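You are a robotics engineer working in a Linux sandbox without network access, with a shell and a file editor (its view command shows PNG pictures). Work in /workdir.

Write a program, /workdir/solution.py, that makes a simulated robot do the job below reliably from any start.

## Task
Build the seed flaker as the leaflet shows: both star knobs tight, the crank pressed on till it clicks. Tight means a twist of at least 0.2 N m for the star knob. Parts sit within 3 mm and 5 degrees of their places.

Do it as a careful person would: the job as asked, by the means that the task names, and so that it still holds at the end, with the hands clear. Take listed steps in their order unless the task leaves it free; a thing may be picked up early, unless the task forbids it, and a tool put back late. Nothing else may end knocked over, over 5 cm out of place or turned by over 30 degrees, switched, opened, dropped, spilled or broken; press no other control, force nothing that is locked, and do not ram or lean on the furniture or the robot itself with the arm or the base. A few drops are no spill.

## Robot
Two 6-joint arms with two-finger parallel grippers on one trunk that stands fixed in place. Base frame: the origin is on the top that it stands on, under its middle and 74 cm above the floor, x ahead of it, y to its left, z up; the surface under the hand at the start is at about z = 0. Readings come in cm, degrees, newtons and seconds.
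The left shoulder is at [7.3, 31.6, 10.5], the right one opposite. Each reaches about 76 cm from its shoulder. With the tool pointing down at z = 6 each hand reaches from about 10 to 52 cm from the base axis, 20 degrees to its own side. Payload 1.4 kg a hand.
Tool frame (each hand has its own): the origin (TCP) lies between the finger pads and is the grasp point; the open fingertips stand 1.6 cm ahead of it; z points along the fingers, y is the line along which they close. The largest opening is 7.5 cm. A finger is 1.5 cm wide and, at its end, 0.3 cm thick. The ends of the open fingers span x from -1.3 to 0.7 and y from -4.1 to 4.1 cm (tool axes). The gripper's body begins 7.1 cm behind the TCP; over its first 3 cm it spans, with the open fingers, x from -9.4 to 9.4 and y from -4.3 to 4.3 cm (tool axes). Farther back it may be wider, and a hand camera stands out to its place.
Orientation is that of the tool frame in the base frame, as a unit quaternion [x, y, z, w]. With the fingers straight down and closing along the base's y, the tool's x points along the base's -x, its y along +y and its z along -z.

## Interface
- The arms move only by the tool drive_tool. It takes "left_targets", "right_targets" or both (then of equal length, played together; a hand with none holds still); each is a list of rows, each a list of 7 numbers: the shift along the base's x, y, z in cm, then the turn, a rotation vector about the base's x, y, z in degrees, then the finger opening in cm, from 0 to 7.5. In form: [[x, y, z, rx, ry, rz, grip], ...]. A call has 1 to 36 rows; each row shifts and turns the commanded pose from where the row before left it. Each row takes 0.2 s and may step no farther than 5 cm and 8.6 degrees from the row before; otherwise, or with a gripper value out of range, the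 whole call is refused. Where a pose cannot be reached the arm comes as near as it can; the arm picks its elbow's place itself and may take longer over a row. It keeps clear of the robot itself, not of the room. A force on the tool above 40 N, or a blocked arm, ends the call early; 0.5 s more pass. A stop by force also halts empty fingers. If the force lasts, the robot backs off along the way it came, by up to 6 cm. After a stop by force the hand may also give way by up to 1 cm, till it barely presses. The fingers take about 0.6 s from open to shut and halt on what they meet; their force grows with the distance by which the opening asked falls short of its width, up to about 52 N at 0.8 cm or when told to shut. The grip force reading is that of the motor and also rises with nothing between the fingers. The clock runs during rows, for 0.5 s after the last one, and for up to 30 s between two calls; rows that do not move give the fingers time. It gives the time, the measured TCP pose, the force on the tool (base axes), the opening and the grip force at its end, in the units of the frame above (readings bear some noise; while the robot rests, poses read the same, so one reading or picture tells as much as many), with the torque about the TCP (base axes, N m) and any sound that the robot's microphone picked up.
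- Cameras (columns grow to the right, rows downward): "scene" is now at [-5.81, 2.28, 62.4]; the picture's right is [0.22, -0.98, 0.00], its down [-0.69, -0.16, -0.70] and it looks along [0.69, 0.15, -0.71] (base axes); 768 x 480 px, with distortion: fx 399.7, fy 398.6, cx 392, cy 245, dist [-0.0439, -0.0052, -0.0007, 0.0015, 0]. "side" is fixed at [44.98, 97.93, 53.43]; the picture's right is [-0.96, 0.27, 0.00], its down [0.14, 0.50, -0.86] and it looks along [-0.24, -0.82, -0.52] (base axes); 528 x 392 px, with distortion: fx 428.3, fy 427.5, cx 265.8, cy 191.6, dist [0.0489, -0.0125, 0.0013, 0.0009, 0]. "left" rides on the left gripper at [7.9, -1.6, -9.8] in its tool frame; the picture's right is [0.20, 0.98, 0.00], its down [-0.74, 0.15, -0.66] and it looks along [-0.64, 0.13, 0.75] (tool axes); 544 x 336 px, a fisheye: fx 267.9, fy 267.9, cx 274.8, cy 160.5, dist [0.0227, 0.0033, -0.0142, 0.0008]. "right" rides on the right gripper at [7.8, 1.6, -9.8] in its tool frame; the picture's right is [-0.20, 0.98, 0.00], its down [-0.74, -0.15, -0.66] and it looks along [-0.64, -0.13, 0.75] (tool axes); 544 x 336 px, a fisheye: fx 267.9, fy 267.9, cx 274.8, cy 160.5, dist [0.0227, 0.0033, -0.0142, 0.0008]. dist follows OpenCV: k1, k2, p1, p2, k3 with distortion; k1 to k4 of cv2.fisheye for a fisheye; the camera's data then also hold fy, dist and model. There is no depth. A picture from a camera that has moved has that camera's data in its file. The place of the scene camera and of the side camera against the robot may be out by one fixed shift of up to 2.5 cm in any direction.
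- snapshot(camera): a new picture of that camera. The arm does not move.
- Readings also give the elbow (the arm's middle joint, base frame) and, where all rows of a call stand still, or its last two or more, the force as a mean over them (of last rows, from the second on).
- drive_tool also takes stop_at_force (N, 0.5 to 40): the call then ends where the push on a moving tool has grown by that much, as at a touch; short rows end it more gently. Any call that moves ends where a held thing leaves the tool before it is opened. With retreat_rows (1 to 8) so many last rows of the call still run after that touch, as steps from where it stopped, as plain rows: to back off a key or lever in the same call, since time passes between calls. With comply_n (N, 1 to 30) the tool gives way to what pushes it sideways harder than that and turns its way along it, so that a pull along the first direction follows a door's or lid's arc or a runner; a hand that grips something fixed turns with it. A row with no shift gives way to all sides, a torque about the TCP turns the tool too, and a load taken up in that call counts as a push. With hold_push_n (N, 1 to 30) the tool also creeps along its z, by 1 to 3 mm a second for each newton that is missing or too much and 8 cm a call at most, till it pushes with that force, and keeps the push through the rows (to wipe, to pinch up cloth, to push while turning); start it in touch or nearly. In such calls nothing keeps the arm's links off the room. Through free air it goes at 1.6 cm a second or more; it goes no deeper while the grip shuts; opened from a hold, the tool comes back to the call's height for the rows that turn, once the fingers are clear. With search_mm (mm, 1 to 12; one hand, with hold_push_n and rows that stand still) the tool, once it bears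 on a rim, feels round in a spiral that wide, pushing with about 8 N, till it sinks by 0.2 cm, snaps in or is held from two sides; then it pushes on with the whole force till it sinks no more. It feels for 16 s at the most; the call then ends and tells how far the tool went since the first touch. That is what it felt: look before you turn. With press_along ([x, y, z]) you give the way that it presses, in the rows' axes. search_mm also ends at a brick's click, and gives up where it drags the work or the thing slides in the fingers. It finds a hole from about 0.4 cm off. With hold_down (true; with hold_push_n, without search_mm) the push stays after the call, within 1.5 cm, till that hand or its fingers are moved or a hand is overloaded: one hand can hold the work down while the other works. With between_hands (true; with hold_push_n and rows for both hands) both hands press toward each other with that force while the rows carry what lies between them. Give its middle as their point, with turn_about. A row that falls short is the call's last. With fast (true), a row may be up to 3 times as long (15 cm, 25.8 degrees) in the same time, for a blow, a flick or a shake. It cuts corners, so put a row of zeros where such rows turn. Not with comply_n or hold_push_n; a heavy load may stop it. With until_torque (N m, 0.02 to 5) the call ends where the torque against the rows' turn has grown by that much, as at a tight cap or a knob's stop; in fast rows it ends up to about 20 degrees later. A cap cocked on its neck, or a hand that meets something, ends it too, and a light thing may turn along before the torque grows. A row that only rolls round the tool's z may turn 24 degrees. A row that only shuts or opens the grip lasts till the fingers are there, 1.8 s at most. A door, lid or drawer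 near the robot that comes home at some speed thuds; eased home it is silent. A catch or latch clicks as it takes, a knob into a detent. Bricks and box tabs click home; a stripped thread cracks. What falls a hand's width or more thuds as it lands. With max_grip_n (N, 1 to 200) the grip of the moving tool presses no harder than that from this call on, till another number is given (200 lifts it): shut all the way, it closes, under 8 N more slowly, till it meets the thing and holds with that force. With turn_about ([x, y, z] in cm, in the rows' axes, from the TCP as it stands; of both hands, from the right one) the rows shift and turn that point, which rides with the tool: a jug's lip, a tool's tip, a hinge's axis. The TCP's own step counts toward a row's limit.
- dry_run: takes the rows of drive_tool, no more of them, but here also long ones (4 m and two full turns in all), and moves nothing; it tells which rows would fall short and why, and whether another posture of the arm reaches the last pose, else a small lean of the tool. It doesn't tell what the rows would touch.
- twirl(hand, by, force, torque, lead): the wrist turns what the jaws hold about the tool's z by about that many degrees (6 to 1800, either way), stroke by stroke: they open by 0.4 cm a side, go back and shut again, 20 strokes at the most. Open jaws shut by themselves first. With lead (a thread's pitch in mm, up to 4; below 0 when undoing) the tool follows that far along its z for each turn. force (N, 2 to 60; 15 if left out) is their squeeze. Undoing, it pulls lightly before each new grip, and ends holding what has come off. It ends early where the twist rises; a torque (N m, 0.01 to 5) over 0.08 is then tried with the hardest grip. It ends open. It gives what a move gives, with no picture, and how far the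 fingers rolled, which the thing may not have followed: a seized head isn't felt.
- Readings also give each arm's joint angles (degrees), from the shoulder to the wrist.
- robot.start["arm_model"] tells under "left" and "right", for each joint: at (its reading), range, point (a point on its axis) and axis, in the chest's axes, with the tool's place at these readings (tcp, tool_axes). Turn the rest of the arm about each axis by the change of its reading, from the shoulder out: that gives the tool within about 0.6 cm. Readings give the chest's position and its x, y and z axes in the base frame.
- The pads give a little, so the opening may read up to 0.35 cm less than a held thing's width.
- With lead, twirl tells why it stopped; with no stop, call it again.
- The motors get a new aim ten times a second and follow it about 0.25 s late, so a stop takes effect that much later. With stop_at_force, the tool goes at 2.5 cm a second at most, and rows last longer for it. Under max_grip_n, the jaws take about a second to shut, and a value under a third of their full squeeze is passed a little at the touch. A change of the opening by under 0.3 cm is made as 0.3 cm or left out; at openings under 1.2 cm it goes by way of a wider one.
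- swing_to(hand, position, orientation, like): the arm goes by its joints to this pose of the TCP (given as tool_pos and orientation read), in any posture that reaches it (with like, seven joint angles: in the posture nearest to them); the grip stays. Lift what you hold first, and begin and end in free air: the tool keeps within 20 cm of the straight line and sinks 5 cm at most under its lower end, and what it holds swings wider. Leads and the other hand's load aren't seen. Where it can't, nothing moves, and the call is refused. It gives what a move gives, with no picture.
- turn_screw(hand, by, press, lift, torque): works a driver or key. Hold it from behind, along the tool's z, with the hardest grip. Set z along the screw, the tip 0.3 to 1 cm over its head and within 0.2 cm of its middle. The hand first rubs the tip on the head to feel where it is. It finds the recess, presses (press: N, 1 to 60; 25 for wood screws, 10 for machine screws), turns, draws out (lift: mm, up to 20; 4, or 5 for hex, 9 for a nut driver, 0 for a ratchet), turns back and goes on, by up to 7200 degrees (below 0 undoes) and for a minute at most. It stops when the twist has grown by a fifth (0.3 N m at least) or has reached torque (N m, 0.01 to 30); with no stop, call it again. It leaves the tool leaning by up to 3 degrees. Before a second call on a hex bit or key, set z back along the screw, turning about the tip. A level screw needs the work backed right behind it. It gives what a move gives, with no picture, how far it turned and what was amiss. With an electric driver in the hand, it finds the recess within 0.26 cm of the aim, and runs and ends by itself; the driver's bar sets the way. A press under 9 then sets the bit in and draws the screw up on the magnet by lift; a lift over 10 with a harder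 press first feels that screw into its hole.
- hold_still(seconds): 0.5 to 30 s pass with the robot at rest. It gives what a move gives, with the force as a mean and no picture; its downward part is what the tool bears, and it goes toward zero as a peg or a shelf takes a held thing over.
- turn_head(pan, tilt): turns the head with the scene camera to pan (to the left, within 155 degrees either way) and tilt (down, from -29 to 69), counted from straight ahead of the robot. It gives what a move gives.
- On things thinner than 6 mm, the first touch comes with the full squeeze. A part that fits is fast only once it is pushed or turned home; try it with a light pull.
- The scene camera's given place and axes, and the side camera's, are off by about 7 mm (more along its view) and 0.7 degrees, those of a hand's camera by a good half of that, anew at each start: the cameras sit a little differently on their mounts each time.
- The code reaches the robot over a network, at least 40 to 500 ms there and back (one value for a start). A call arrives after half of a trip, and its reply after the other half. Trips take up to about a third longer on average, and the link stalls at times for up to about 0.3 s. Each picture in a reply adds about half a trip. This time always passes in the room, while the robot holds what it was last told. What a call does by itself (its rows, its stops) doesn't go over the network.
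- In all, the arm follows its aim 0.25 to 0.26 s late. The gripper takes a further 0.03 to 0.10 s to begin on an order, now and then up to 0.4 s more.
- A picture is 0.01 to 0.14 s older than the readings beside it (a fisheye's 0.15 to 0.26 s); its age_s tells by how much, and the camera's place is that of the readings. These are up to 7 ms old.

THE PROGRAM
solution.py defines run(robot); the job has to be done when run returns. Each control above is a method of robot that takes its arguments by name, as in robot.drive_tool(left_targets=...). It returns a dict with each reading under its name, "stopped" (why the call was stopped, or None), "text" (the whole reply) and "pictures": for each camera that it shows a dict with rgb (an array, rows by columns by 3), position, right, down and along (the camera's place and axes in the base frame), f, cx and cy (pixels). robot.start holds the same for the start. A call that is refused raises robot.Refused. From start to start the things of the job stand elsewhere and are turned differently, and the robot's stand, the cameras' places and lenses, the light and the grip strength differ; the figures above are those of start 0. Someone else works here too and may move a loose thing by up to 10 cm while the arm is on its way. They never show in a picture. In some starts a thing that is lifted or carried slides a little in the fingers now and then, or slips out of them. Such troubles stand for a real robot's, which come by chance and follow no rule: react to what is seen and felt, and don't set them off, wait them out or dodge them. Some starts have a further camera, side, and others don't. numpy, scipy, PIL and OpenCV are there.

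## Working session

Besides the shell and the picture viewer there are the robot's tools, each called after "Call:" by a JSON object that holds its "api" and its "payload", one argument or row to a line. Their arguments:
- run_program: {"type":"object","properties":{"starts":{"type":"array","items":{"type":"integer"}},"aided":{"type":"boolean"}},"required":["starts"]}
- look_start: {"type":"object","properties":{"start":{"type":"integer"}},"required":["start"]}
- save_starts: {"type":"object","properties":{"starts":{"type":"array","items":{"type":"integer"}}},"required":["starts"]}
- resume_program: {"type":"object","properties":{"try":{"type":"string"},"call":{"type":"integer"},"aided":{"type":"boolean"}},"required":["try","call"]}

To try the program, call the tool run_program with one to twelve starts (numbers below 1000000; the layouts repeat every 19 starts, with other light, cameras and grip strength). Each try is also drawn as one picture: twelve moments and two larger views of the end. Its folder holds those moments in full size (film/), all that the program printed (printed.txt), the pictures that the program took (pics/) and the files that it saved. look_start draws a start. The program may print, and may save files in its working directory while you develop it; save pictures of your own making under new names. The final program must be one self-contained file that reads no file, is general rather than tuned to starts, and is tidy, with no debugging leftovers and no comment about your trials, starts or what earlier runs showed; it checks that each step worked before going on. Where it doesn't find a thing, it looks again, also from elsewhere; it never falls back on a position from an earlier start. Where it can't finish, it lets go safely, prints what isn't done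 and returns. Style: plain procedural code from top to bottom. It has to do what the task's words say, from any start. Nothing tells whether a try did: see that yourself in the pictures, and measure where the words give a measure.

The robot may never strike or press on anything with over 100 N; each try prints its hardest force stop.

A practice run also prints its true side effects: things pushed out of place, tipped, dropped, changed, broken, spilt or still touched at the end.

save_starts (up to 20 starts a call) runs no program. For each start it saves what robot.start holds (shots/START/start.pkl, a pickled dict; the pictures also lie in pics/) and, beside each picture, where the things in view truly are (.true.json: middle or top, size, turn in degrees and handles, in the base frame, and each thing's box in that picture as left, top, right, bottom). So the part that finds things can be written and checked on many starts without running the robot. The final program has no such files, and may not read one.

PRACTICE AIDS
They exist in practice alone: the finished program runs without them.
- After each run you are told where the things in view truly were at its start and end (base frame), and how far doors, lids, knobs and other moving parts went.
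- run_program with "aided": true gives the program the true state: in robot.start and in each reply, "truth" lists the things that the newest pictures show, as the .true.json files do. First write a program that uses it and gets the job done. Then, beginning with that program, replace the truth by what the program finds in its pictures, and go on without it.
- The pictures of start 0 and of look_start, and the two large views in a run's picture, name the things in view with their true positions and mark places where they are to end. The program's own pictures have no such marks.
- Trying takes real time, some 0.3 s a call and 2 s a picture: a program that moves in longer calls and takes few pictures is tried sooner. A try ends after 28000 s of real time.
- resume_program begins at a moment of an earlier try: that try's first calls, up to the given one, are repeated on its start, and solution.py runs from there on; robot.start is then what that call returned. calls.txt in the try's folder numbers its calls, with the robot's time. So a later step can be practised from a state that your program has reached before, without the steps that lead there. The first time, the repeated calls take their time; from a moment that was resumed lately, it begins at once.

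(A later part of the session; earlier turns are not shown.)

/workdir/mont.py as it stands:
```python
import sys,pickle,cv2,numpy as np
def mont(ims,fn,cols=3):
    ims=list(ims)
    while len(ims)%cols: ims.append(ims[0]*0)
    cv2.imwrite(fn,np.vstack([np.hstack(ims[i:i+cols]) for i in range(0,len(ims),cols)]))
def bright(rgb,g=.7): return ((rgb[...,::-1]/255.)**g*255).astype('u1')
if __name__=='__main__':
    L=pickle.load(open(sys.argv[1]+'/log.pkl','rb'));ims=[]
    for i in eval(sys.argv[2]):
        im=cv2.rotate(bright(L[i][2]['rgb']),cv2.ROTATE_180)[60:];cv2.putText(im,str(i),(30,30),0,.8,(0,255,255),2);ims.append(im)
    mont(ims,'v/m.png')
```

```bash
cd /workdir; cat src/40_vision.py
```

```text
# ------------------------------------------------------------------------------------------ seeing
# A colour is a range of log(red / green), of log(green / blue) and of brightness.

COLOURS = {"green": ((-0.9, -0.15), (0.1, 0.7), (0.08, 1)), "red": ((0.65, 3), (-0.3, 0.45), (0.12, 1)),
           "copper": ((0.5, 1.7), (0.4, 2), (0.06, 0.85)), "wood": ((0.17, 0.65), (0.22, 1.0), (0.14, 1.1)),
           "brass": ((0.08, 0.55), (0.65, 3), (0.05, 1.1)), "steel": ((-0.13, 0.13), (-0.16, 0.16), (0.1, 1.1)),
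           "cream": ((-0.08, 0.14), (-0.05, 0.3), (0.36, 1.1))}
DIRECTIONS = 8
GOOD_FIT = 0.55
SOFT_EDGES = {"long": 0.1, "short": 0.1, "crank": 0.08}
NOTHING = [], np.zeros((0, 4))


def to_pixels(lens, q):
    x, y, z, k = q[..., 0], q[..., 1], q[..., 2], lens["dist"]
    if lens["model"] == "fisheye":
        r = np.hypot(x, y) + 1e-9
        t = np.arctan2(r, z)
        s = t * t
        s = np.where(t < 1.3, t * (1 + s * (k[0] + s * (k[1] + s * (k[2] + s * k[3])))), 9) / r
        u, v = x * s, y * s
    else:
        a, b = np.clip(x / np.maximum(z, 0.01), -1.6, 1.6), np.clip(y / np.maximum(z, 0.01), -1.6, 1.6)
        s = a * a + b * b
        gain = 1 + s * (k[0] + s * (k[1] + s * k[4]))
        u = a * gain + 2 * k[2] * a * b + k[3] * (s + 2 * a * a)
        v = b * gain + k[2] * (s + 2 * b * b) + 2 * k[3] * a * b
    return np.stack([lens["f"] * u + lens["cx"], lens["fy"] * v + lens["cy"]], -1)


def in_view(lens, uv):
    """Which pixels show the room, not the lens's rim or the gripper's own body."""
    rows, columns = lens["rgb"].shape[:2]
    u, v = uv[..., 0], uv[..., 1]
    inside = (u > 4) & (u < columns - 5) & (v > 4) & (v < rows - 5)
    if lens["model"] == "fisheye":
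        inside &= (np.hypot(u - lens["cx"], v - lens["cy"]) < 275) & (v < 250)
    return inside


def sample(image, uv):
    grid = uv.reshape(len(uv), -1, 2).astype(np.float32)
    values = cv2.remap(image, grid, None, cv2.INTER_LINEAR, borderMode=cv2.BORDER_REPLICATE)
    return values.reshape(uv.shape[:-1] + image.shape[2:])


def look_up(maps, uv, layer):
    _, rows, columns = maps.shape
    u = np.clip(uv[..., 0] + 0.5, 0, columns - 1).astype(np.int32)
    v = np.clip(uv[..., 1] + 0.5, 0, rows - 1).astype(np.int32)
    return maps.ravel()[(layer * rows + v) * columns + u]


def take(camera):
    raw = WORLD.robot.snapshot(camera=camera)["pictures"][camera]
    if camera in HANDS:
        arm = WORLD.arms[camera]
        note_tool(camera, read_camera(raw) @ inv(arm.mount), arm.q)
    return developed(camera, raw)


def developed(camera, raw):
    eye = camera + " eye"
    if camera not in HANDS and (eye not in WORLD.nodes or norm(twist_of(inv(WORLD.head) @ read_camera(raw))) > 0.1):
        WORLD.head = read_camera(raw)
        set_node(eye, None, WORLD.head, [1.3, 1.3, 1.5, 0.7, 0.7, 0.7])
    image = cv2.GaussianBlur(raw["rgb"].astype(np.float32) / 255, (0, 0), 0.7)
    return SimpleNamespace(camera=camera, eye=eye, lens=raw, image=image, maps={}, robot=robot_screens(camera),
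                           taken_from=pose(eye))


def keep(picture, slot):
    """Gives the picture a node of its own, so that it can still be used when the camera has moved on."""
    set_node(f"picture {slot}", picture.eye, at())
    picture.eye = f"picture {slot}"
    hand_over(picture.eye, None)
    return picture


def colour_map(picture, colour):
    """How well each pixel has that colour, once the cast of the light is taken out."""
    if "hues" not in picture.maps:
        logs = np.log(picture.image + 0.02)
        hues = logs[..., :2] - logs[..., 1:]
        grey = (np.abs(hues) < 0.25).all(2) & (picture.image.max(2) < 0.97) & (picture.image[..., 1] > 0.15)
        cast = np.median(hues[grey], axis=0) if grey.any() else 0
        picture.maps["hues"] = np.dstack([hues - cast, picture.image.max(2)])
    if colour not in picture.maps:
        low, high = np.array(COLOURS[colour], np.float32).T
        inside = np.minimum(picture.maps["hues"] - low, high - picture.maps["hues"]).min(2)
        picture.maps[colour] = np.clip(inside / 0.08 + 0.6, 0, 1)
        if colour == "cream":
            picture.maps[colour] *= 0.4 + 0.6 * tray_map(picture)
        if colour == "steel":
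            root = np.sqrt(picture.image[..., 1])
            grain = cv2.blur(np.abs(root - cv2.GaussianBlur(root, (0, 0), 2)), (7, 7))
            picture.maps[colour] *= np.clip(grain / 0.008 - 0.5, 0, 1)
    return picture.maps[colour]


def tray_map(picture):
    """Where the trays are in the picture: only against them does a pale colour tell much."""
    mask = np.zeros(picture.image.shape[:2], np.float32)
    for tray in WORLD.trays:
        xs, ys = (np.linspace(0.8 - h, h - 0.8, 9) for h in tray.half)
        uv = to_pixels(picture.lens, apply(inv(pose(picture.eye)) @ tray.T, corners(xs, ys, [0.7]))).reshape(9, 9, 2)
        for i, j in product(range(8), repeat=2):
            cell = uv[i:i + 2, j:j + 2].reshape(4, 2)[[0, 1, 3, 2]]
            if np.abs(cell).max() < 1000:
                cv2.fillConvexPoly(mask, cell.astype(np.int32), 1)
    return mask


def edge_maps(picture, reach):
    """For each direction of the normal, how clear an edge runs within about reach pixels."""
    if "edges" not in picture.maps:
        root = np.sqrt(picture.image + 0.01)
        gx, gy = cv2.Sobel(root, -1, 1, 0, scale=0.25), cv2.Sobel(root, -1, 0, 1, scale=0.25)
        xx, xy, yy = (cv2.transform(a * b, np.ones((1, 3))) for a, b in ((gx, gx), (gx, gy), (gy, gy)))
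        layers = []
        for k in range(DIRECTIONS):
            c, s = (float(x) for x in heading(180 * k / DIRECTIONS)[:2])
            across = xx * c * c + 2 * xy * c * s + yy * s * s
            strength = np.sqrt(np.abs(across))
            clear = np.maximum(strength - 1.5 * np.sqrt(np.abs(xx + yy - across)) - 0.012, 0)
            step = (round(s * 1.3), round(c * 1.3))
            crest = (strength >= np.roll(strength, step, (0, 1))) & (strength >= np.roll(strength, np.negative(step), (0, 1)))
            layers.append(crest * clear / (clear + 0.03))
        picture.maps["edges"] = layers
    reach = min((1, 2, 4, 8), key=lambda r: abs(np.log(r / reach)))
    if reach not in picture.maps:
        disc = cv2.getStructuringElement(cv2.MORPH_ELLIPSE, (2 * int(reach * 0.8 + 0.5) + 1,) * 2)
        maps = np.array([cv2.GaussianBlur(cv2.dilate(m, disc), (0, 0), reach * 0.6) for m in picture.maps["edges"]])
        maps[:, [0, -1]] = maps[:, :, [0, -1]] = 0.2
        picture.maps[reach] = maps
    return picture.maps[reach]


def layer_of(normals):
    return np.round(np.arctan2(normals[..., 1], normals[..., 0]) / np.pi * DIRECTIONS).astype(int) % DIRECTIONS


def gripper_bodies(T, width):
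    return [(FINGERS[s], T @ at(y=s * width / 2)) for s in (-1, 1)] + [(PALM, T)]


def link_balls(hand, q):
    """Balls that cover the arm up to the gripper: rows of middle and radius."""
    arm = WORLD.arms[hand]
    points = chain(arm, q + arm.errors[:6])[1]
    path = [points[1] + (points[2] - points[1]) * s for s in (0, 0.25, 0.5, 0.75, 1)]
    path += [points[2] + (points[3] - points[2]) * s for s in (0.25, 0.5, 0.75, 1)]
    return np.c_[np.array([points[0] - 2 * UP] + path + [points[4], points[5]]), [6, 6, 5, 4.5, 5, 6, 6.5, 5.5, 5, 5, 5, 5]]


def robot_screens(camera, angles=None):
    """What of the robot may hide things from that camera: bodies with how much to grow them, and balls."""
    own, bodies, balls = [], [], [np.zeros((0, 4))]
    for hand in HANDS:
        q = (angles or {}).get(hand, WORLD.arms[hand].q)
        gripper = gripper_bodies(true_tool(hand, q), WORLD.arms[hand].width)
        if hand == camera:
            own = [(shape, T, 0.07) for shape, T in gripper[:2]]
        else:
            bodies += [(shape, T, 0.15) for shape, T in gripper]
            balls.append(link_balls(hand, q))
    return own, bodies, np.vstack(balls)


def part_screens(skip=()):
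    return [(shape_of(name), pose(name), -0.03) for name in sorted(WORLD.found) if name not in skip]


def screens(picture, name=None):
    """All that may hide that part in the picture."""
    own, bodies, balls = picture.robot
    change = pose(picture.eye) @ inv(picture.taken_from)
    return [(shape, change @ T, grow) for shape, T, grow in own] + bodies + part_screens([name]), balls


def unhidden(points, eye, covers):
    """Which of the points, in the base frame, can be seen from eye."""
    bodies, balls = covers
    rays = points - eye
    lengths = norm(rays, axis=1)
    rays = rays / lengths[:, None]
    middles = np.vstack([balls[:, :3]] + [apply(T, shape["middle"]) for shape, T, _ in bodies]) - eye
    radii = np.r_[balls[:, 3], [shape["radius"] + 0.2 for shape, _, _ in bodies]][:, None]
    along = np.clip(middles @ rays.T, 0, lengths)
    crossed = (middles ** 2).sum(1)[:, None] - 2 * along * (middles @ rays.T) + along ** 2 < radii ** 2
    free = ~crossed[:len(balls)].any(0)
    for near, (shape, T, grow) in zip(crossed[len(balls):], bodies):
        near = near & free
        if near.any():
            back = inv(T)
            free[near] = ~behind(shape, apply(back, points[near]), apply(back, eye), grow)
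    return free


def edges_in_sight(lens, camera_pose, shape, T, covers):
    eye = apply(inv(T), camera_pose[:3, 3])
    edges = outline(shape, eye)
    edges = edges[in_view(lens, to_pixels(lens, apply(inv(camera_pose) @ T, edges[:, :3])))]
    edges = edges[~behind(shape, edges[:, :3], eye, -0.03)]
    return edges[unhidden(apply(T, edges[:, :3]), camera_pose[:3, 3], covers)]


def projected(lens, T, edges):
    """Pixels, normals and weights of edge points, and how the pixels move with a twist of the shape."""
    R, points = T[:3, :3], edges[:, :3]
    q = apply(T, points)
    uvs = to_pixels(lens, q + np.vstack([np.zeros(3), R.T * 0.01])[:, None])
    shift = (uvs[1:] - uvs[0]).transpose(1, 2, 0) / 0.01
    moves = np.concatenate([shift, np.cross(points[:, None], shift) * RAD], 2)
    along = np.einsum("nij,nj->ni", shift, edges[:, 3:6])
    scale = norm(along, axis=1) + 1e-9
    normals = along[:, ::-1] * (-1, 1) / scale[:, None]
    return uvs[0], normals, np.minimum(scale * 0.05, 3 * edges[:, 6]), moves


def edge_offsets(picture, uv, normals, slack):
    """How far along each normal the nearest clear edge lies, and how clear it is."""
    reach = max(2.5, round(2.5 * slack)) + 1
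    steps = np.arange(-reach, reach + 0.1, 0.5)
    line_points = uv[:, None] + normals[:, None] * steps[:, None]
    aside = (normals[:, ::-1] * (-1.3, 1.3))[:, None]
    profile = sum(sample(picture.image, line_points + k * aside) for k in (-1, 0, 1)) / 3
    slope = norm(profile[:, 4:] - profile[:, :-4], axis=2) / (2 * np.sqrt(profile.mean((1, 2)) + 0.01))[:, None]
    left, mid, right, steps = slope[:, :-2], slope[:, 1:-1], slope[:, 2:], steps[3:-3]
    merit = (mid >= left) * (mid > right) * (mid > 0.015) * mid / (mid + 0.06) * np.exp(-0.5 * (steps / slack) ** 2)
    best = np.arange(len(uv)), merit.argmax(1)
    a, b, c = left[best], mid[best], right[best]
    offsets = steps[best[1]] + 0.5 * np.clip(0.5 * (a - c) / np.minimum(a - 2 * b + c, -1e-6), -0.5, 0.5)
    return offsets, (merit[best] > 0) * b * b / (b * b + 0.04 ** 2)


def rough_twists(picture, T, edges, cover):
    """The few twists, as likely as cover allows, that lay the edges best on those of the picture."""
    uv, normals, weights, moves = projected(picture.lens, T, edges[::1 + len(edges) // 140])
    across = np.einsum("ni,nij->nj", normals, moves)
    weights, layers, sure = weights / weights.sum(), layer_of(normals), inv(cover)
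    metric = across.T @ (across * weights[:, None])
    size = np.sqrt(np.trace(metric @ cover))
    best, count = np.zeros((1, 6)), 1200 if size > 4 else 300
    while size > 0.6:
        spread = np.linalg.cholesky(inv(sure + metric * 2 / size ** 2) if len(best) > 1 else cover * 1.5)
        tries = np.vstack([best, best[WORLD.dice.integers(len(best), size=count)]
                           + WORLD.dice.normal(size=(count, 6)) @ spread.T])
        places = uv + (tries @ moves.reshape(-1, 6).T).reshape(len(tries), -1, 2)
        merit = look_up(edge_maps(picture, size * 0.55), places, layers) @ weights
        merit -= 0.004 * np.einsum("ni,ni->n", tries @ sure, tries)
        best, size = [], size * 0.65
        for _ in range(10):
            best.append(tries[merit.argmax()])
            apart = tries - best[-1]
            merit[np.einsum("ni,ni->n", apart @ metric, apart) < max(size * 0.6, 0.8) ** 2] -= 9
        best = np.array(best)
    return best[:3]


def snapped(picture, T, edges, cover, start, slacks):
    """Draws the edges onto those of the picture, beginning at the pose start."""
    sure, now = inv(cover), start
    uv, normals = projected(picture.lens, now, edges)[:2]
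    across = np.abs(normals @ uv.T - (normals * uv).sum(1)[:, None])
    gaps = (uv ** 2).sum(1) - 2 * uv @ uv.T + (uv ** 2).sum(1)[:, None]
    crowded = ((across > 0.7) & (across < 2.8) & (gaps < 30) & (np.abs(normals @ normals.T) > 0.97)).any(1)
    for slack in slacks:
        uv, normals, weights, moves = projected(picture.lens, now, edges)
        weights = weights * np.where(crowded, 0.3, 1)
        offsets, clear = edge_offsets(picture, uv, normals, slack)
        across = np.einsum("ni,nij->nj", normals, moves)
        trust = weights * clear / (1 + (offsets / (0.7 * slack)) ** 2) / (0.5 * slack) ** 2
        information, pull = across.T @ (across * trust[:, None]), across.T @ (trust * offsets)
        step = np.linalg.solve(information + sure, pull - sure @ twist_of(inv(T) @ now))
        now = now @ twist(step)
    hits = weights * np.minimum(clear * 2, 1) * np.exp(-0.5 * ((offsets - across @ step) / 0.8) ** 2)
    moved = twist_of(inv(T) @ now)
    return SimpleNamespace(T=now, information=information, pull=pull - information @ step, amount=weights.sum(),
                           quality=hits.sum() / weights.sum(), surprise=moved @ sure @ moved,
                           edges=edges, hits=hits / weights)


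def fitted(picture, shape, T, cover, covers):
    """The best fit of a shape that is believed at T in the base frame, or None if too little of it shows."""
    camera, cover = pose(picture.eye), cover + np.eye(6) * 1e-5
    seen = inv(camera) @ T
    edges = edges_in_sight(picture.lens, camera, shape, T, covers)
    if len(edges) < 12:
        return None
    fits = [snapped(picture, seen, edges, cover, seen @ twist(x), (1.3, 1.1, 0.9))
            for x in rough_twists(picture, seen, edges, cover)]
    best = max(fits, key=lambda fit: fit.quality - 0.004 * fit.surprise)
    edges = edges_in_sight(picture.lens, camera, shape, camera @ best.T, covers)
    return snapped(picture, seen, edges, cover, best.T, (1.0, 0.9, 0.9)) if len(edges) >= 12 else None


def colour_share(picture, shape, T, covers):
    """How much of what shows of the shape has its colour."""
    points = apply(T, shape["spots"])
    uv = to_pixels(picture.lens, apply(inv(pose(picture.eye)), points))
    shown = in_view(picture.lens, uv) & unhidden(points, pose(picture.eye)[:3, 3], covers)
    values = [look_up(colour_map(picture, tint)[None], place, 0)
              for tint, place, ok in zip(shape["tints"], uv, shown) if ok]
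    return (sum(values) + 0.6) / (len(values) + 1)


def measure(picture, name, slip=0):
    """Fits a part in the picture, or gives None if too little of it shows; slip is a further covariance."""
    shape, covers = shape_of(name), screens(picture, name)
    fit = fitted(picture, shape, pose(name), doubt(name, picture.eye) + slip, covers)
    if fit is None or fit.amount < 3:
        return None
    fit.colour = colour_share(picture, shape, pose(picture.eye) @ fit.T, covers)
    fit.quality += SOFT_EDGES.get(kind_of(name), 0)
    fit.good = fit.quality > GOOD_FIT and fit.colour > 0.3 and fit.surprise < 50
    return fit


def slip_of(name):
    """How a part may have shifted unseen: in the fingers, in its seat or on the top."""
    parent = WORLD.nodes[name].parent
    if parent in HANDS:
        return (0.5, 0.1, 0.5, 2, 7, 2), pose(parent) @ at(z=1)
    return ((0.15, 0.15, 0.3, 2, 2, 2) if parent else SLIDING * 0.7), level(pose(name))


def track(picture, name):
    """Refines a part's pose: True if it was seen, False if it isn't where believed, None if out of sight."""
    fit = measure(picture, name)
    if fit is not None and fit.amount > 6 and (fit.quality < 0.72 or not fit.good):
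        wide = measure(picture, name, spread_of(name, *slip_of(name)))
        if wide is not None and wide.good and wide.quality > fit.quality + 0.12 and wide.amount > 0.7 * fit.amount:
            loosen(name, *slip_of(name))
            fit = wide
    if fit is not None and fit.good:
        learn(name, picture.eye, fit.T, fit.information, fit.pull)
    return fit and fit.good


def track_all(picture, names):
    """Tracks the parts, the large ones first, as they steady the camera's pose for the small ones."""
    eye = pose(picture.eye)[:3, 3]
    order = sorted(names, key=lambda name: (norm(pose(name)[:3, 3] - eye) / shape_of(name)["radius"], name))
    return {name: track(picture, name) for name in order}


def track_fingers(picture):
    """Refines the place of a hand's camera from the edges of its fingers."""
    hand, both = picture.camera, new_shape()
    for shape, T in gripper_bodies(at(), WORLD.arms[hand].width)[:2]:
        both["edges"].append(np.c_[apply(T, shape["edges"][:, :3]), shape["edges"][:, 3:]])
        for solid in shape["solids"][:2]:
            add_solid(both, apply(T, solid), None)
    fit = fitted(picture, finished(both), pose(hand), doubt(hand, picture.eye), NOTHING)
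    if fit is not None and fit.quality > 0.4:
        learn(hand, picture.eye, fit.T, fit.information * 0.5, fit.pull * 0.5)
    return fit


def floor_under(points):
    """The height of the tray or the top under these points."""
    heights = np.zeros(np.shape(points)[:-1])
    for tray in WORLD.trays:
        heights[(np.abs(apply(inv(tray.T), points)[..., :2]) < tray.half).all(-1)] = 0.4
    return heights


def placings(picture, name, places, covers):
    """The most promising resting poses of a part over these places, by its colours and edges."""
    shape, camera, lens = shape_of(name), pose(picture.eye), picture.lens
    back, tints = inv(camera), sorted(set(shape["tints"]))
    colours, layers = np.array([colour_map(picture, t) for t in tints]), np.searchsorted(tints, shape["tints"])
    places = places + floor_under(places)[:, None] * UP
    found = []
    for rest in shape["rests"]:
        middles = places + apply(rest, shape["middle"])[2] * UP
        uv = to_pixels(lens, apply(back, middles))
        halo = int(shape["radius"] * 0.3 * lens["f"] / np.median(norm(middles - camera[:3, 3], axis=1))) * 2 + 3
        near = in_view(lens, uv) & (look_up(cv2.blur(colours.max(0), (halo, halo))[None], uv, 0) > 0.15)
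        near[near] = unhidden(middles[near], camera[:3, 3], covers)
        period = shape["period"] if rest[2, 2] > 0.9 or shape["period"] == 360 else 360
        yaws = np.linspace(0, period, int(period * RAD * shape["radius"] / 1.0) + 1, endpoint=False)
        cells = np.floor(places[near, :2] / 12) @ (1, 100)
        for cell, yaw in product(np.unique(cells), yaws):
            group = places[near][cells == cell]
            T = at(yaw=yaw) @ rest
            T[:2, 3] -= apply(T, shape["middle"])[:2]
            shifts = (group @ back[:3, :3].T)[:, None].astype(np.float32)
            uv = to_pixels(lens, apply(back @ T, shape["spots"]).astype(np.float32) + shifts)
            tinted = look_up(colours, uv, layers).mean(1)
            keep = tinted > max(0.3, 0.6 * tinted.max())
            if not keep.any():
                continue
            group, shifts, tinted, middle = group[keep], shifts[keep], tinted[keep], frame(group[keep].mean(0)) @ T
            eye = apply(inv(middle), camera[:3, 3])
            edges = outline(shape, eye)
            edges = edges[::1 + len(edges) // 160]
            edges = edges[~behind(shape, edges[:, :3], eye, -0.03)]
            _, normals, weights, _ = projected(lens, back @ middle, edges)
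            uv = to_pixels(lens, apply(back @ T, edges[:, :3]).astype(np.float32) + shifts)
            maps = edge_maps(picture, 0.3 * lens["f"] / norm(eye))
            merit = look_up(maps, uv, layer_of(normals)) @ weights / weights.sum() + 0.4 * tinted
            for _ in range(2):
                i = merit.argmax()
                found.append((merit[i], frame(group[i]) @ T))
                merit[norm(group - group[i], axis=1) < 1.5] = 0
    best = []
    for _, T in sorted(found, key=lambda pair: -pair[0]):
        if len(best) < 8 and all(norm(twist_of(inv(T) @ other) / (1, 1, 0.5, 25, 25, 25)) > 1 for other in best):
            best.append(T)
    return best


def evidence(picture, name):
    """How much the picture speaks for the part being where it is believed, or against it."""
    fit = measure(picture, name)
    if fit is None:
        return 0, None
    return (fit.quality + 0.5 * min(fit.colour, 0.8) - 0.004 * fit.surprise - 0.92) * np.sqrt(fit.amount), fit


def search(pictures, name, middle, half):
    """Looks for a part that rests in the rectangle about middle, and starts it afresh if it is there."""
    WORLD.found.discard(name)
    grid = [np.arange(-h, h, 0.5) + m for m, h in zip(middle, half)]
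    places = np.stack(np.meshgrid(*grid, 0), -1).reshape(-1, 3)
    for part in WORLD.found:
        shape = shape_of(part)
        local = apply(inv(pose(part)), places + apply(pose(part), shape["middle"])[2] * UP) - shape["middle"]
        places = places[(np.abs(local) > np.ptp(shape["points"], axis=0) / 2 + 0.7).any(1)]
    hopes = []
    for picture in pictures:
        for T in placings(picture, name, places, screens(picture)):
            set_node(name, None, T, RESTING + SLIDING * 0.5, level(T))
            merit, fit = evidence(picture, name)
            if merit > 0:
                hopes.append((merit, pose(picture.eye) @ fit.T, T, picture))
    best, best_merit = None, 0.5
    for merit, T, start, source in sorted(hopes, key=lambda hope: -hope[0])[:5]:
        T = at(*T[:2, 3], start[2, 3], yaw_of(T @ inv(start))) @ frame(turn=start[:3, :3])
        set_node(name, None, T, RESTING + SLIDING * 0.3, level(T))
        merit += sum(evidence(picture, name)[0] for picture in pictures if picture is not source)
        if merit > best_merit:
            best, best_merit = (T, source), merit
    if best is None:
        return False
    set_node(name, None, best[0], RESTING + SLIDING * 0.4, level(best[0]))
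    WORLD.found.add(name)
    for picture in sorted(pictures, key=lambda picture: picture is not best[1]):
        track(picture, name)
    return best_merit


def label_side(picture):
    """Above zero if the picture shows the foot's label at its front or none at its back, else below."""
    T, eye, vote = pose("foot"), pose(picture.eye), 0
    for s in (-1, 1):
        points = apply(T, corners(np.linspace(-2.4, 2.4, 9), [s * 6.55], (0.95, 1.3, 1.65)))
        uv = to_pixels(picture.lens, apply(inv(eye), points))
        shown = in_view(picture.lens, uv) & unhidden(points, eye[:3, 3], screens(picture))
        if shown.any():
            area = cv2.contourArea(cv2.convexHull(uv[shown].astype(np.float32)))
            green = look_up(colour_map(picture, "green")[None], uv[shown], 0).mean()
            vote += s * (green - 0.5) * np.sqrt(area)
    return vote


def find_trays(picture):
    """The two dark trays on the bright top, as rectangles; the left one comes first."""
    xs, ys, eye = np.arange(8, 66, 0.25), np.arange(-45, 85, 0.25), pose(picture.eye)
    points = np.stack(np.meshgrid(xs, ys, 0.7), -1)[:, :, 0]
    uv = to_pixels(picture.lens, apply(inv(eye), points))
    shown = in_view(picture.lens, uv)
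    shown[shown] = unhidden(points[shown], eye[:3, 3], screens(picture))
    colours = sample(picture.image, uv)
    white = np.percentile(colours[shown], 80, axis=0)
    dark = ((colours < 0.45 * white).all(2) & (np.ptp(np.log(colours / white + 0.02), axis=2) < 0.3) & shown)
    dark = cv2.morphologyEx(dark.astype(np.uint8), cv2.MORPH_OPEN, np.ones((5, 5)))
    count, labels, stats, middles = cv2.connectedComponentsWithStats(dark)
    trays = []
    for i in sorted(range(1, count), key=lambda i: -stats[i, cv2.CC_STAT_AREA]):
        middle, size, yaw = cv2.minAreaRect(points[labels == i][:, :2].astype(np.float32))
        if len(trays) < 2 and 18 < min(size) and max(size) < 45:
            size = size if abs(wrapped(yaw, 180)) < 45 else size[::-1]
            trays.append(SimpleNamespace(T=at(*middle, 0, wrapped(yaw, 90)), half=np.array(size) / 2 + 0.2))
    return sorted(trays, key=lambda tray: -tray.T[1, 3])
```

```bash
cd /workdir; cat src/50_motion.py src/60_looking.py; cat dbg.py
```

```text
# ------------------------------------------------------------------------------------------ moving
# Goals are motor angles. The joints trail their aims by an amount that is learnt on the way, and
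# they stop at the same place only when they come in the same way: that is what settle is for.

BACK_OFF = np.array([1.8, -1.8, -1.8, 1.8, 1.8, 1.8])
EASING = (1, 1, 0.5, 0.25, 0.12, 0.06, 0.025, 0, 0)
FRICTION = np.array([0.25, 0.5, 0.35, 0.35, 0.35, 0.25])
MAST = np.array([[0, 0, z, 6.5] for z in range(0, 60, 7)], float)


def other(hand):
    return HANDS[hand == "left"]


def rows_to(arm, aims):
    rows = []
    for aim in aims:
        step = np.concatenate([aim[:3, 3] - arm.aim[:3, 3], turn_of(aim[:3, :3] @ arm.aim[:3, :3].T)])
        count = int(max(norm(step[:3]) / 4.9, norm(step[3:]) / 8.5)) + 1
        rows += [[float(x) for x in step / count] + [float(arm.grip)]] * count
        arm.aim = aim
    return rows


def drive(hand, aims, **options):
    """Sends the tool through these aims, a row each; tells why it stopped, or None."""
    arm = WORLD.arms[hand]
    rows = rows_to(arm, aims)
    for first in range(0, len(rows), 36):
        reply = note(WORLD.robot.drive_tool(**{hand + "_targets": rows[first:first + 36]}, **options))
        stopped = reply["stopped"] or next((key for key in reply if "out of reach" in key), None)
        if stopped:
            arm.aim = read_tool(reply, hand)
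            return stopped
    return None


def play(hand, path, **options):
    """Runs through these motor angles; a joint that turns against the way it settles gets its friction's worth more."""
    arm, aims = WORLD.arms[hand], []
    for q in path:
        moved = np.abs(q - arm.planned) > 0.1
        arm.course = np.where(moved, np.sign(q - arm.planned) + np.sign(BACK_OFF), arm.course)
        arm.planned = np.where(moved, q, arm.planned)
        aims.append(chain(arm, q - arm.lag + arm.course * FRICTION)[0])
    return drive(hand, aims, **options)


def set_grip(hand, width, **options):
    arm = WORLD.arms[hand]
    arm.grip = float(np.clip(width, 0, 7.5))
    drive(hand, [arm.aim], **options)
    return arm.width


def gap(a, Ta, b, Tb):
    """About how far two shapes are apart."""
    apart = norm(apply(Ta, a["middle"]) - apply(Tb, b["middle"])) - a["radius"] - b["radius"]
    if apart > 2:
        return apart
    T = inv(Ta) @ Tb
    return min(distance_to(a, apply(T, b["points"])).min(), distance_to(b, apply(inv(T), a["points"])).min())


def surroundings(hand, skip=(), other_at=None):
    """What that hand has to keep clear of: the parts, and the other arm as it stands or at given angles."""
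    skip = set(skip) | {WORLD.arms[hand].holds}
    bodies = [(shape_of(name), pose(name), 0) for name in sorted(WORLD.found - skip)] + WORLD.unknown
    balls = [MAST]
    for q in [WORLD.arms[other(hand)].q] if other_at is None else other_at:
        bodies += [(shape, T, 1.0) for shape, T in gripper_bodies(true_tool(other(hand), q), WORLD.arms[other(hand)].width)]
        balls.append(link_balls(other(hand), q))
    middles = np.array([apply(T, shape["middle"]) for shape, T, _ in bodies]).reshape(-1, 3)
    return bodies, middles, np.array([shape["radius"] for shape, _, _ in bodies]), np.vstack(balls)


def clearance(hand, q, around, width=None, load=None):
    """The least room that the arm and its load (shape, pose in the tool) have at these motor angles."""
    bodies, middles, radii, balls = around
    tool, links = true_tool(hand, q), link_balls(hand, q)
    own = gripper_bodies(tool, WORLD.arms[hand].width if width is None else width)
    own += [(load[0], tool @ load[1])] if load else []
    rear = max([tray.T[0, 3] + tray.half[0] for tray in WORLD.trays], default=60)
    room = min(4, (norm(links[:, None, :3] - balls[:, :3], axis=2) - links[:, 3:] - balls[:, 3]).min(),
               (links[5:, 2] - links[5:, 3]).min())
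    for i in np.nonzero((norm(links[5:, None, :3] - middles, axis=2) - links[5:, 3:] - radii).min(0) < room)[0]:
        shape, T, _ = bodies[i]
        room = min(room, (distance_to(shape, apply(inv(T), links[5:, :3])) - links[5:, 3]).min() + 1)
    near = np.vstack([balls, links[:4]])
    for shape, T in own:
        points = apply(T, shape["points"])
        room = min(room, (points[:, 2] - floor_under(points)).min(), (rear + 4 + 0.25 * points[:, 2] - points[:, 0]).min(),
                   (distance_to(shape, apply(inv(T), near[:, :3])) - near[:, 3]).min() + 1)
        for i in np.nonzero(norm(middles - apply(T, shape["middle"]), axis=1) - radii - shape["radius"] < room)[0]:
            room = min(room, gap(shape, T, *bodies[i][:2]) - bodies[i][2])
    return room


def load_of(hand):
    name = WORLD.arms[hand].holds
    return name and (shape_of(name), relative(name, hand))


def sweep(hand, a, b):
    """About how far any point of the hand or its load goes from a to b."""
    arm = WORLD.arms[hand]
    A, B = chain(arm, a)[0], chain(arm, b)[0]
    return norm(A[:3, 3] - B[:3, 3]) + 0.2 * norm(turn_of(inv(A) @ B)) + 0.03 * norm(a - b)


def route(hand, goal, around):
    """Motor angles to go through on a clear way to goal: a road map whose roads are checked as needed."""
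    start, load = WORLD.arms[hand].q, load_of(hand)
    stops = [start, goal]
    rooms = [clearance(hand, q, around, load=load) for q in stops]

    def passable(i, j):
        length, done = sweep(hand, stops[i], stops[j]) + 1e-6, min(max(rooms[i] - 0.5, 0.7), 3)
        while done < length:
            room = clearance(hand, stops[i] + (stops[j] - stops[i]) * done / length, around, load=load)
            if room < min(1.8, rooms[i] - 0.15 + 0.12 * done, rooms[j] - 0.15 + 0.12 * (length - done)):
                return False
            done += max(0.8, room)
        return True

    verdicts = {}
    for extra in (0, 25, 40, 80):
        for _ in range(extra):
            q = start + (goal - start) * np.clip(WORLD.dice.uniform(-0.5, 1.5), 0, 1)
            q = q + WORLD.dice.uniform(0.2, 1.3) * WORLD.dice.normal((0, -14, -14, 5, 0, 0), (12, 12, 14, 14, 6, 12))
            room = clearance(hand, q, around, load=load) if joint_margin(hand, q) > 2 else 0
            if room > 1.8:
                stops.append(q)
                rooms.append(room)
        costs = norm((np.array(stops)[:, None] - np.array(stops)) * (1, 1, 1, 0.7, 0.7, 0.5), axis=2) + 5
        while True:
            for road in (road for road, clear in verdicts.items() if not clear):
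                costs[road] = costs[road[::-1]] = 0
            before = dijkstra(costs, indices=1, return_predecessors=True)[1]
            if before[0] < 0:
                break
            way = [0]
            while way[-1] != 1:
                way.append(before[way[-1]])
            for road in zip(way, way[1:]):
                if road not in verdicts:
                    verdicts[road] = passable(*road)
                if not verdicts[road]:
                    break
            else:
                return [stops[i] for i in way]
    raise Trouble(f"the {hand} arm finds no clear way")


def paced(hand, stops):
    """Rows along the stops that start and end gently."""
    arm, path = WORLD.arms[hand], []
    for a, b in zip(stops, stops[1:]):
        poses = [chain(arm, a + (b - a) * s)[0] for s in np.linspace(0, 1, 5)]
        steps = np.array([twist_of(inv(A) @ B) for A, B in zip(poses, poses[1:])])
        count = int(4 * max(norm(steps[:, :3], axis=1).max() / 3.5, norm(steps[:, 3:], axis=1).max() / 7.8)) + 1
        shares = np.r_[0.4, np.arange(count) + 1, count + 0.6, count + 0.8] / (count + 0.8)
        path += [a + (b - a) * s for s in shares]
    return path


def travel(hand, goal, skip=(), exact=False):
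    """Goes to these motor angles by a clear way; exact settles there."""
    end = goal + BACK_OFF if exact else goal
    path = paced(hand, route(hand, end, surroundings(hand, skip)))
    if exact:
        return settle(hand, goal, path)
    stopped = play(hand, path + [goal])
    if stopped:
        raise Trouble(f"the {hand} arm was stopped on its way: {stopped}")


def settle(hand, goal, lead_in=(), back_off=BACK_OFF):
    """Comes to rest at these motor angles, always from the same side, and learns how far the joints trail."""
    arm = WORLD.arms[hand]
    stopped = play(hand, list(lead_in) + [goal + back_off * share for share in EASING[bool(len(lead_in)):]])
    if stopped:
        raise Trouble(f"the {hand} arm was stopped on its way: {stopped}")
    arm.lag = np.clip(arm.lag + arm.q - goal, -4, 4)


def straight(hand, A, B, step=1.0):
    """Motor angles along the straight line from one tool pose to another, or None."""
    change, path = twist_of(inv(A) @ B), []
    count = int(max(norm(change[:3]) / step, norm(change[3:]) / 4)) + 1
    for i in range(count):
        q = motors_for(hand, between(A, B, (i + 1) / count), path[-1] if path else None)
        if joint_margin(hand, q) < 0.5:
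            raise Trouble(f"the {hand} arm can't reach along its line")
        path.append(q)
    return path


def shift(hand, by, step=1.0, **options):
    """Moves the tool straight by so much; tells why it stopped, or None."""
    path = straight(hand, pose(hand), frame(by) @ pose(hand), step)
    return play(hand, path + path[-1:], **options)


def park(hand):
    """Swings the arm to its own side, out of the cameras' way."""
    azimuth, out, height = (112, 42, 17) if hand == "left" else (-20, 22, 20)
    place = WORLD.arms[hand].points[0] * (1, 1, 0) + heading(azimuth) * out + height * UP
    travel(hand, motors_for(hand, tool_at(place, azimuth, 25)))
# ----------------------------------------------------------------------------------------- looking

def viewpoint(hand, targets, around, aside=(), distances=(20, 34), covers=None, tries=120):
    """Motor angles from which the hand's camera sees most of each group of target points.

    Views that differ from those out of the places in aside are preferred.
    """
    arm = WORLD.arms[hand]
    lens = arm.lens
    middle, mount = np.mean([points.mean(0) for points in targets], axis=0), relative(hand + " eye", hand)
    bodies, balls = covers or (part_screens(), NOTHING[1])
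    views = []
    for i in range(tries * 6):
        turn, down, pitch, roll = WORLD.dice.uniform((-85, 12, -22, -20), (85, 70, 3, 20))
        camera = at(*middle, bearing(middle - arm.points[0]) + turn) @ turned(y=90 + down) @ turned(z=90 + roll)
        camera = camera @ at(z=-WORLD.dice.uniform(*distances)) @ turned(x=pitch) @ turned(y=WORLD.dice.uniform(-18, 18))
        q = arm.q if i == 0 else motors_for(hand, camera @ inv(mount))
        if joint_margin(hand, q) < 3:
            continue
        tool = true_tool(hand, q)
        camera = tool @ mount
        fingers = [(shape, T, 0.3) for shape, T in gripper_bodies(tool, 7.5)[:2]]
        shares = [(in_view(lens, to_pixels(lens, apply(inv(camera), points)) * 1.1 - (27, 14))
                   & unhidden(points, camera[:3, 3], (bodies + fingers, balls))).mean() for points in targets]
        ray = (middle - camera[:3, 3]) / norm(middle - camera[:3, 3])
        novelty = min([norm(np.cross(ray, middle - place)) / norm(middle - place) for place in aside], default=1)
        merit = np.prod(np.add(shares, 0.02)) ** (1 / len(shares)) * (0.25 + novelty) / np.sqrt(norm(middle - camera[:3, 3]))
        views.append((merit * (1.25 if i == 0 else 1), q))
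        if len(views) >= tries:
            break
    for _, q in sorted(views, key=lambda view: -view[0]):
        if clearance(hand, q, around, 7.5) > 2.5:
            return q
    return None


def go_and_look(hand, targets, aside=(), distances=(20, 34)):
    """A picture of the target points from a good place, or None if there is none."""
    q = viewpoint(hand, targets, surroundings(hand), aside, distances)
    if q is None:
        return None
    WORLD.arms[hand].grip = 7.5
    travel(hand, q)
    return take(hand)


def tray_points(tray):
    return apply(tray.T, corners(*(np.linspace(2 - h, h - 2, 7) for h in tray.half), (1, 4)))


def bench():
    """The middle and the half sides of the area that the trays span, with a strip in front of them."""
    low = np.min([tray.T[:2, 3] - tray.half for tray in WORLD.trays], axis=0) - (7, 1)
    high = np.max([tray.T[:2, 3] + tray.half for tray in WORLD.trays], axis=0) + 1
    return (low + high) / 2, (high - low) / 2


def survey():
    """Finds the trays and all parts, and learns the errors of the arms and of their cameras on the way."""
    for hand in HANDS:
        park(hand)
    for pan, tilt in ((20, 54), (28, 48), (10, 50)):
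        note(WORLD.robot.turn_head(pan=pan, tilt=tilt))
        scene = take("scene")
        WORLD.trays = find_trays(scene)
        if len(WORLD.trays) == 2 and search([scene], "foot", *bench()):
            break
    else:
        raise Trouble("the foot and the two trays are not in sight")
    for name in PARTS[1:]:
        if kind_of(name) not in ("side", "long", "short", "panel", "crank"):
            search([scene], name, *bench())
    for tray in WORLD.trays:
        shape = new_shape()
        add_solid(shape, corners(*((-h, h) for h in tray.half), (0, 14.5)), None)
        WORLD.unknown.append((finished(shape), tray.T, 0))
    pictures, votes = [], {name: 0 for name in PARTS}
    for hand, tray in zip(HANDS, WORLD.trays):
        foot, places = apply(pose("foot"), SHAPES["foot"]["edges"][::8, :3]) + 0.1 * UP, []
        for targets in ([[foot]] if hand == "left" else []) + [[tray_points(tray)]] * 3:
            picture = go_and_look(hand, targets, places, (26, 42))
            if picture is not None:
                track_fingers(picture)
                for name, seen in track_all(picture, WORLD.found).items():
                    votes[name] += {True: 1, False: -1, None: 0}[seen]
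                places.append(pose(picture.eye)[:3, 3])
                pictures.append(keep(picture, len(pictures)))
        if hand == "left":
            park(hand)
    WORLD.unknown = []
    for name in PARTS:
        if votes[name] <= 0:
            WORLD.found.discard(name)
    for name in PARTS:
        if name not in WORLD.found:
            log("search", name, search(pictures + [scene], name, *bench()))
    vote = sum(label_side(picture) for picture in pictures + [scene])
    log("label", vote, votes)
    if vote < 0:
        set_node("foot", None, pose("foot") @ turned(z=180), RESTING + SLIDING * 0.2)
    return pictures
import cv2,numpy as np,json,glob,pickle
from mont import mont,bright
import flaker as F
np.set_printoptions(precision=2,suppress=True,linewidth=170)
def overlay(pic,names=None,z=1,fingers=False):
    im=cv2.resize(bright(pic.lens['rgb']),None,fx=z,fy=z,interpolation=cv2.INTER_CUBIC);C=F.pose(pic.eye)
    for n in (names or F.WORLD.found):
        e=F.edges_in_sight(pic.lens,C,F.shape_of(n),F.pose(n),F.screens(pic,n))
        if len(e)==0: continue
        uv,nn,w,_=F.projected(pic.lens,F.inv(C)@F.pose(n),e);off,cl=F.edge_offsets(pic,uv,nn,1.)
        for p,o,k in zip(uv,off,cl): cv2.circle(im,tuple(((p+.5)*z*8-4).astype(int)),2*z+2,(0,255,0) if k>.3 and abs(o)<1 else (255,0,255),-1,cv2.LINE_AA,3)
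    return cv2.rotate(im,cv2.ROTATE_180) if pic.camera!='scene' else im
def truth(s):
    T={}
    for f in glob.glob(f'/workdir/shots/{s}/pics/*.true.json'):
        for t in json.load(open(f))['things']: T[(t['name'],tuple(t['centre']))]=t
    return list(T.values())
class Fake:
    def __init__(s,n): s.start=pickle.load(open(f'/workdir/shots/{n}/start.pkl','rb'))
```

```bash
cd /workdir; ls v | head -50; ls runs; ls runs/010_start0; cat runs/010_start0/log.txt | grep -v '^[0-9]*     ' | cut -c1-220 | head -60
```

```text
all0.png
all1.png
all2.png
f_left.png
f_right.png
leaf.png
leaf2.png
m.png
002_start0
003_start0
004_start0
005_start0
006_start0
007_start0
008_start1
008_start17
008_start6
009_start1
009_start10
009_start17
010_start0
010_start6
calls.txt
ck_survey.pkl
film
film.png
log.txt
pics
printed.txt
solution.py
st
survey.png
1 drive_tool {'left_targets': 19} t=4 ([-9.49, 69.25, 18.63], [1.2, -3.2, -2.7], 7.5)  
2 drive_tool {'right_targets': 10} t=7 ([26.75, -37.66, 21.24], [1.7, -0.1, 2.2], 7.5)  
3 turn_head {'pan': 20, 'tilt': 54} t=8  
4 pic scene
5 drive_tool {'left_targets': 36} t=23 ([32.88, 20.49, 14.73], [-0.4, 1.0, 0.9], 7.5)  
6 drive_tool {'left_targets': 1} t=24 ([32.84, 20.39, 14.65], [0.4, 0.1, 1.1], 7.5)  
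7 pic left
8 drive_tool {'left_targets': 17} t=29 ([24.69, 44.58, 22.67], [1.0, -0.5, -1.2], 7.5)  
9 pic left
10 drive_tool {'left_targets': 14} t=33 ([28.68, 40.76, 19.92], [-2.7, -0.6, -1.9], 7.5)  
11 pic left
12 drive_tool {'left_targets': 10} t=37 ([39.31, 36.25, 22.06], [-2.3, 0.6, -2.2], 7.5)  
13 pic left
14 drive_tool {'left_targets': 28} t=44 ([-11.46, 70.51, 18.37], [1.3, -0.9, -0.8], 7.5)  
15 drive_tool {'right_targets': 19} t=49 ([21.89, -21.91, 21.06], [0.6, -1.3, 0.7], 7.5)  
16 pic right
17 drive_tool {'right_targets': 17} t=55 ([28.26, -5.21, 22.86], [-1.2, -3.3, -2.3], 7.5)  
18 pic right
19 drive_tool {'right_targets': 14} t=60 ([15.98, -9.93, 21.07], [1.8, 1.7, 1.7], 7.5)  
20 pic right
20 search side 1 11.751188368112592
20 search side 2 8.35529340193146
20 search block 1 3.8137525339614005
20 search block 2 3.3450716459089804
20 search block 3 3.246623119408018
20 search block 4 2.836188348401648
20 search long roller 5.7313661268855975
20 search short roller 5.348011537917775
20 search crank 5.089006422329736
20 search panel 1 2.51577693897796
20 search panel 2 2.2692044058445466
20 label 19.184377232369723 {'foot': 4, 'knob 1': 3, 'knob 2': 4, 'hopper': 5, 'side 1': 0, 'side 2': 0, 'top': 4, 'drawer': 5, 'lid': 5, 'block 1': 0, 'block 2': 0, 'block 3': 0, 'block 4': 0, 'long roller': 0, 'short r
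20 CHECK survey
```

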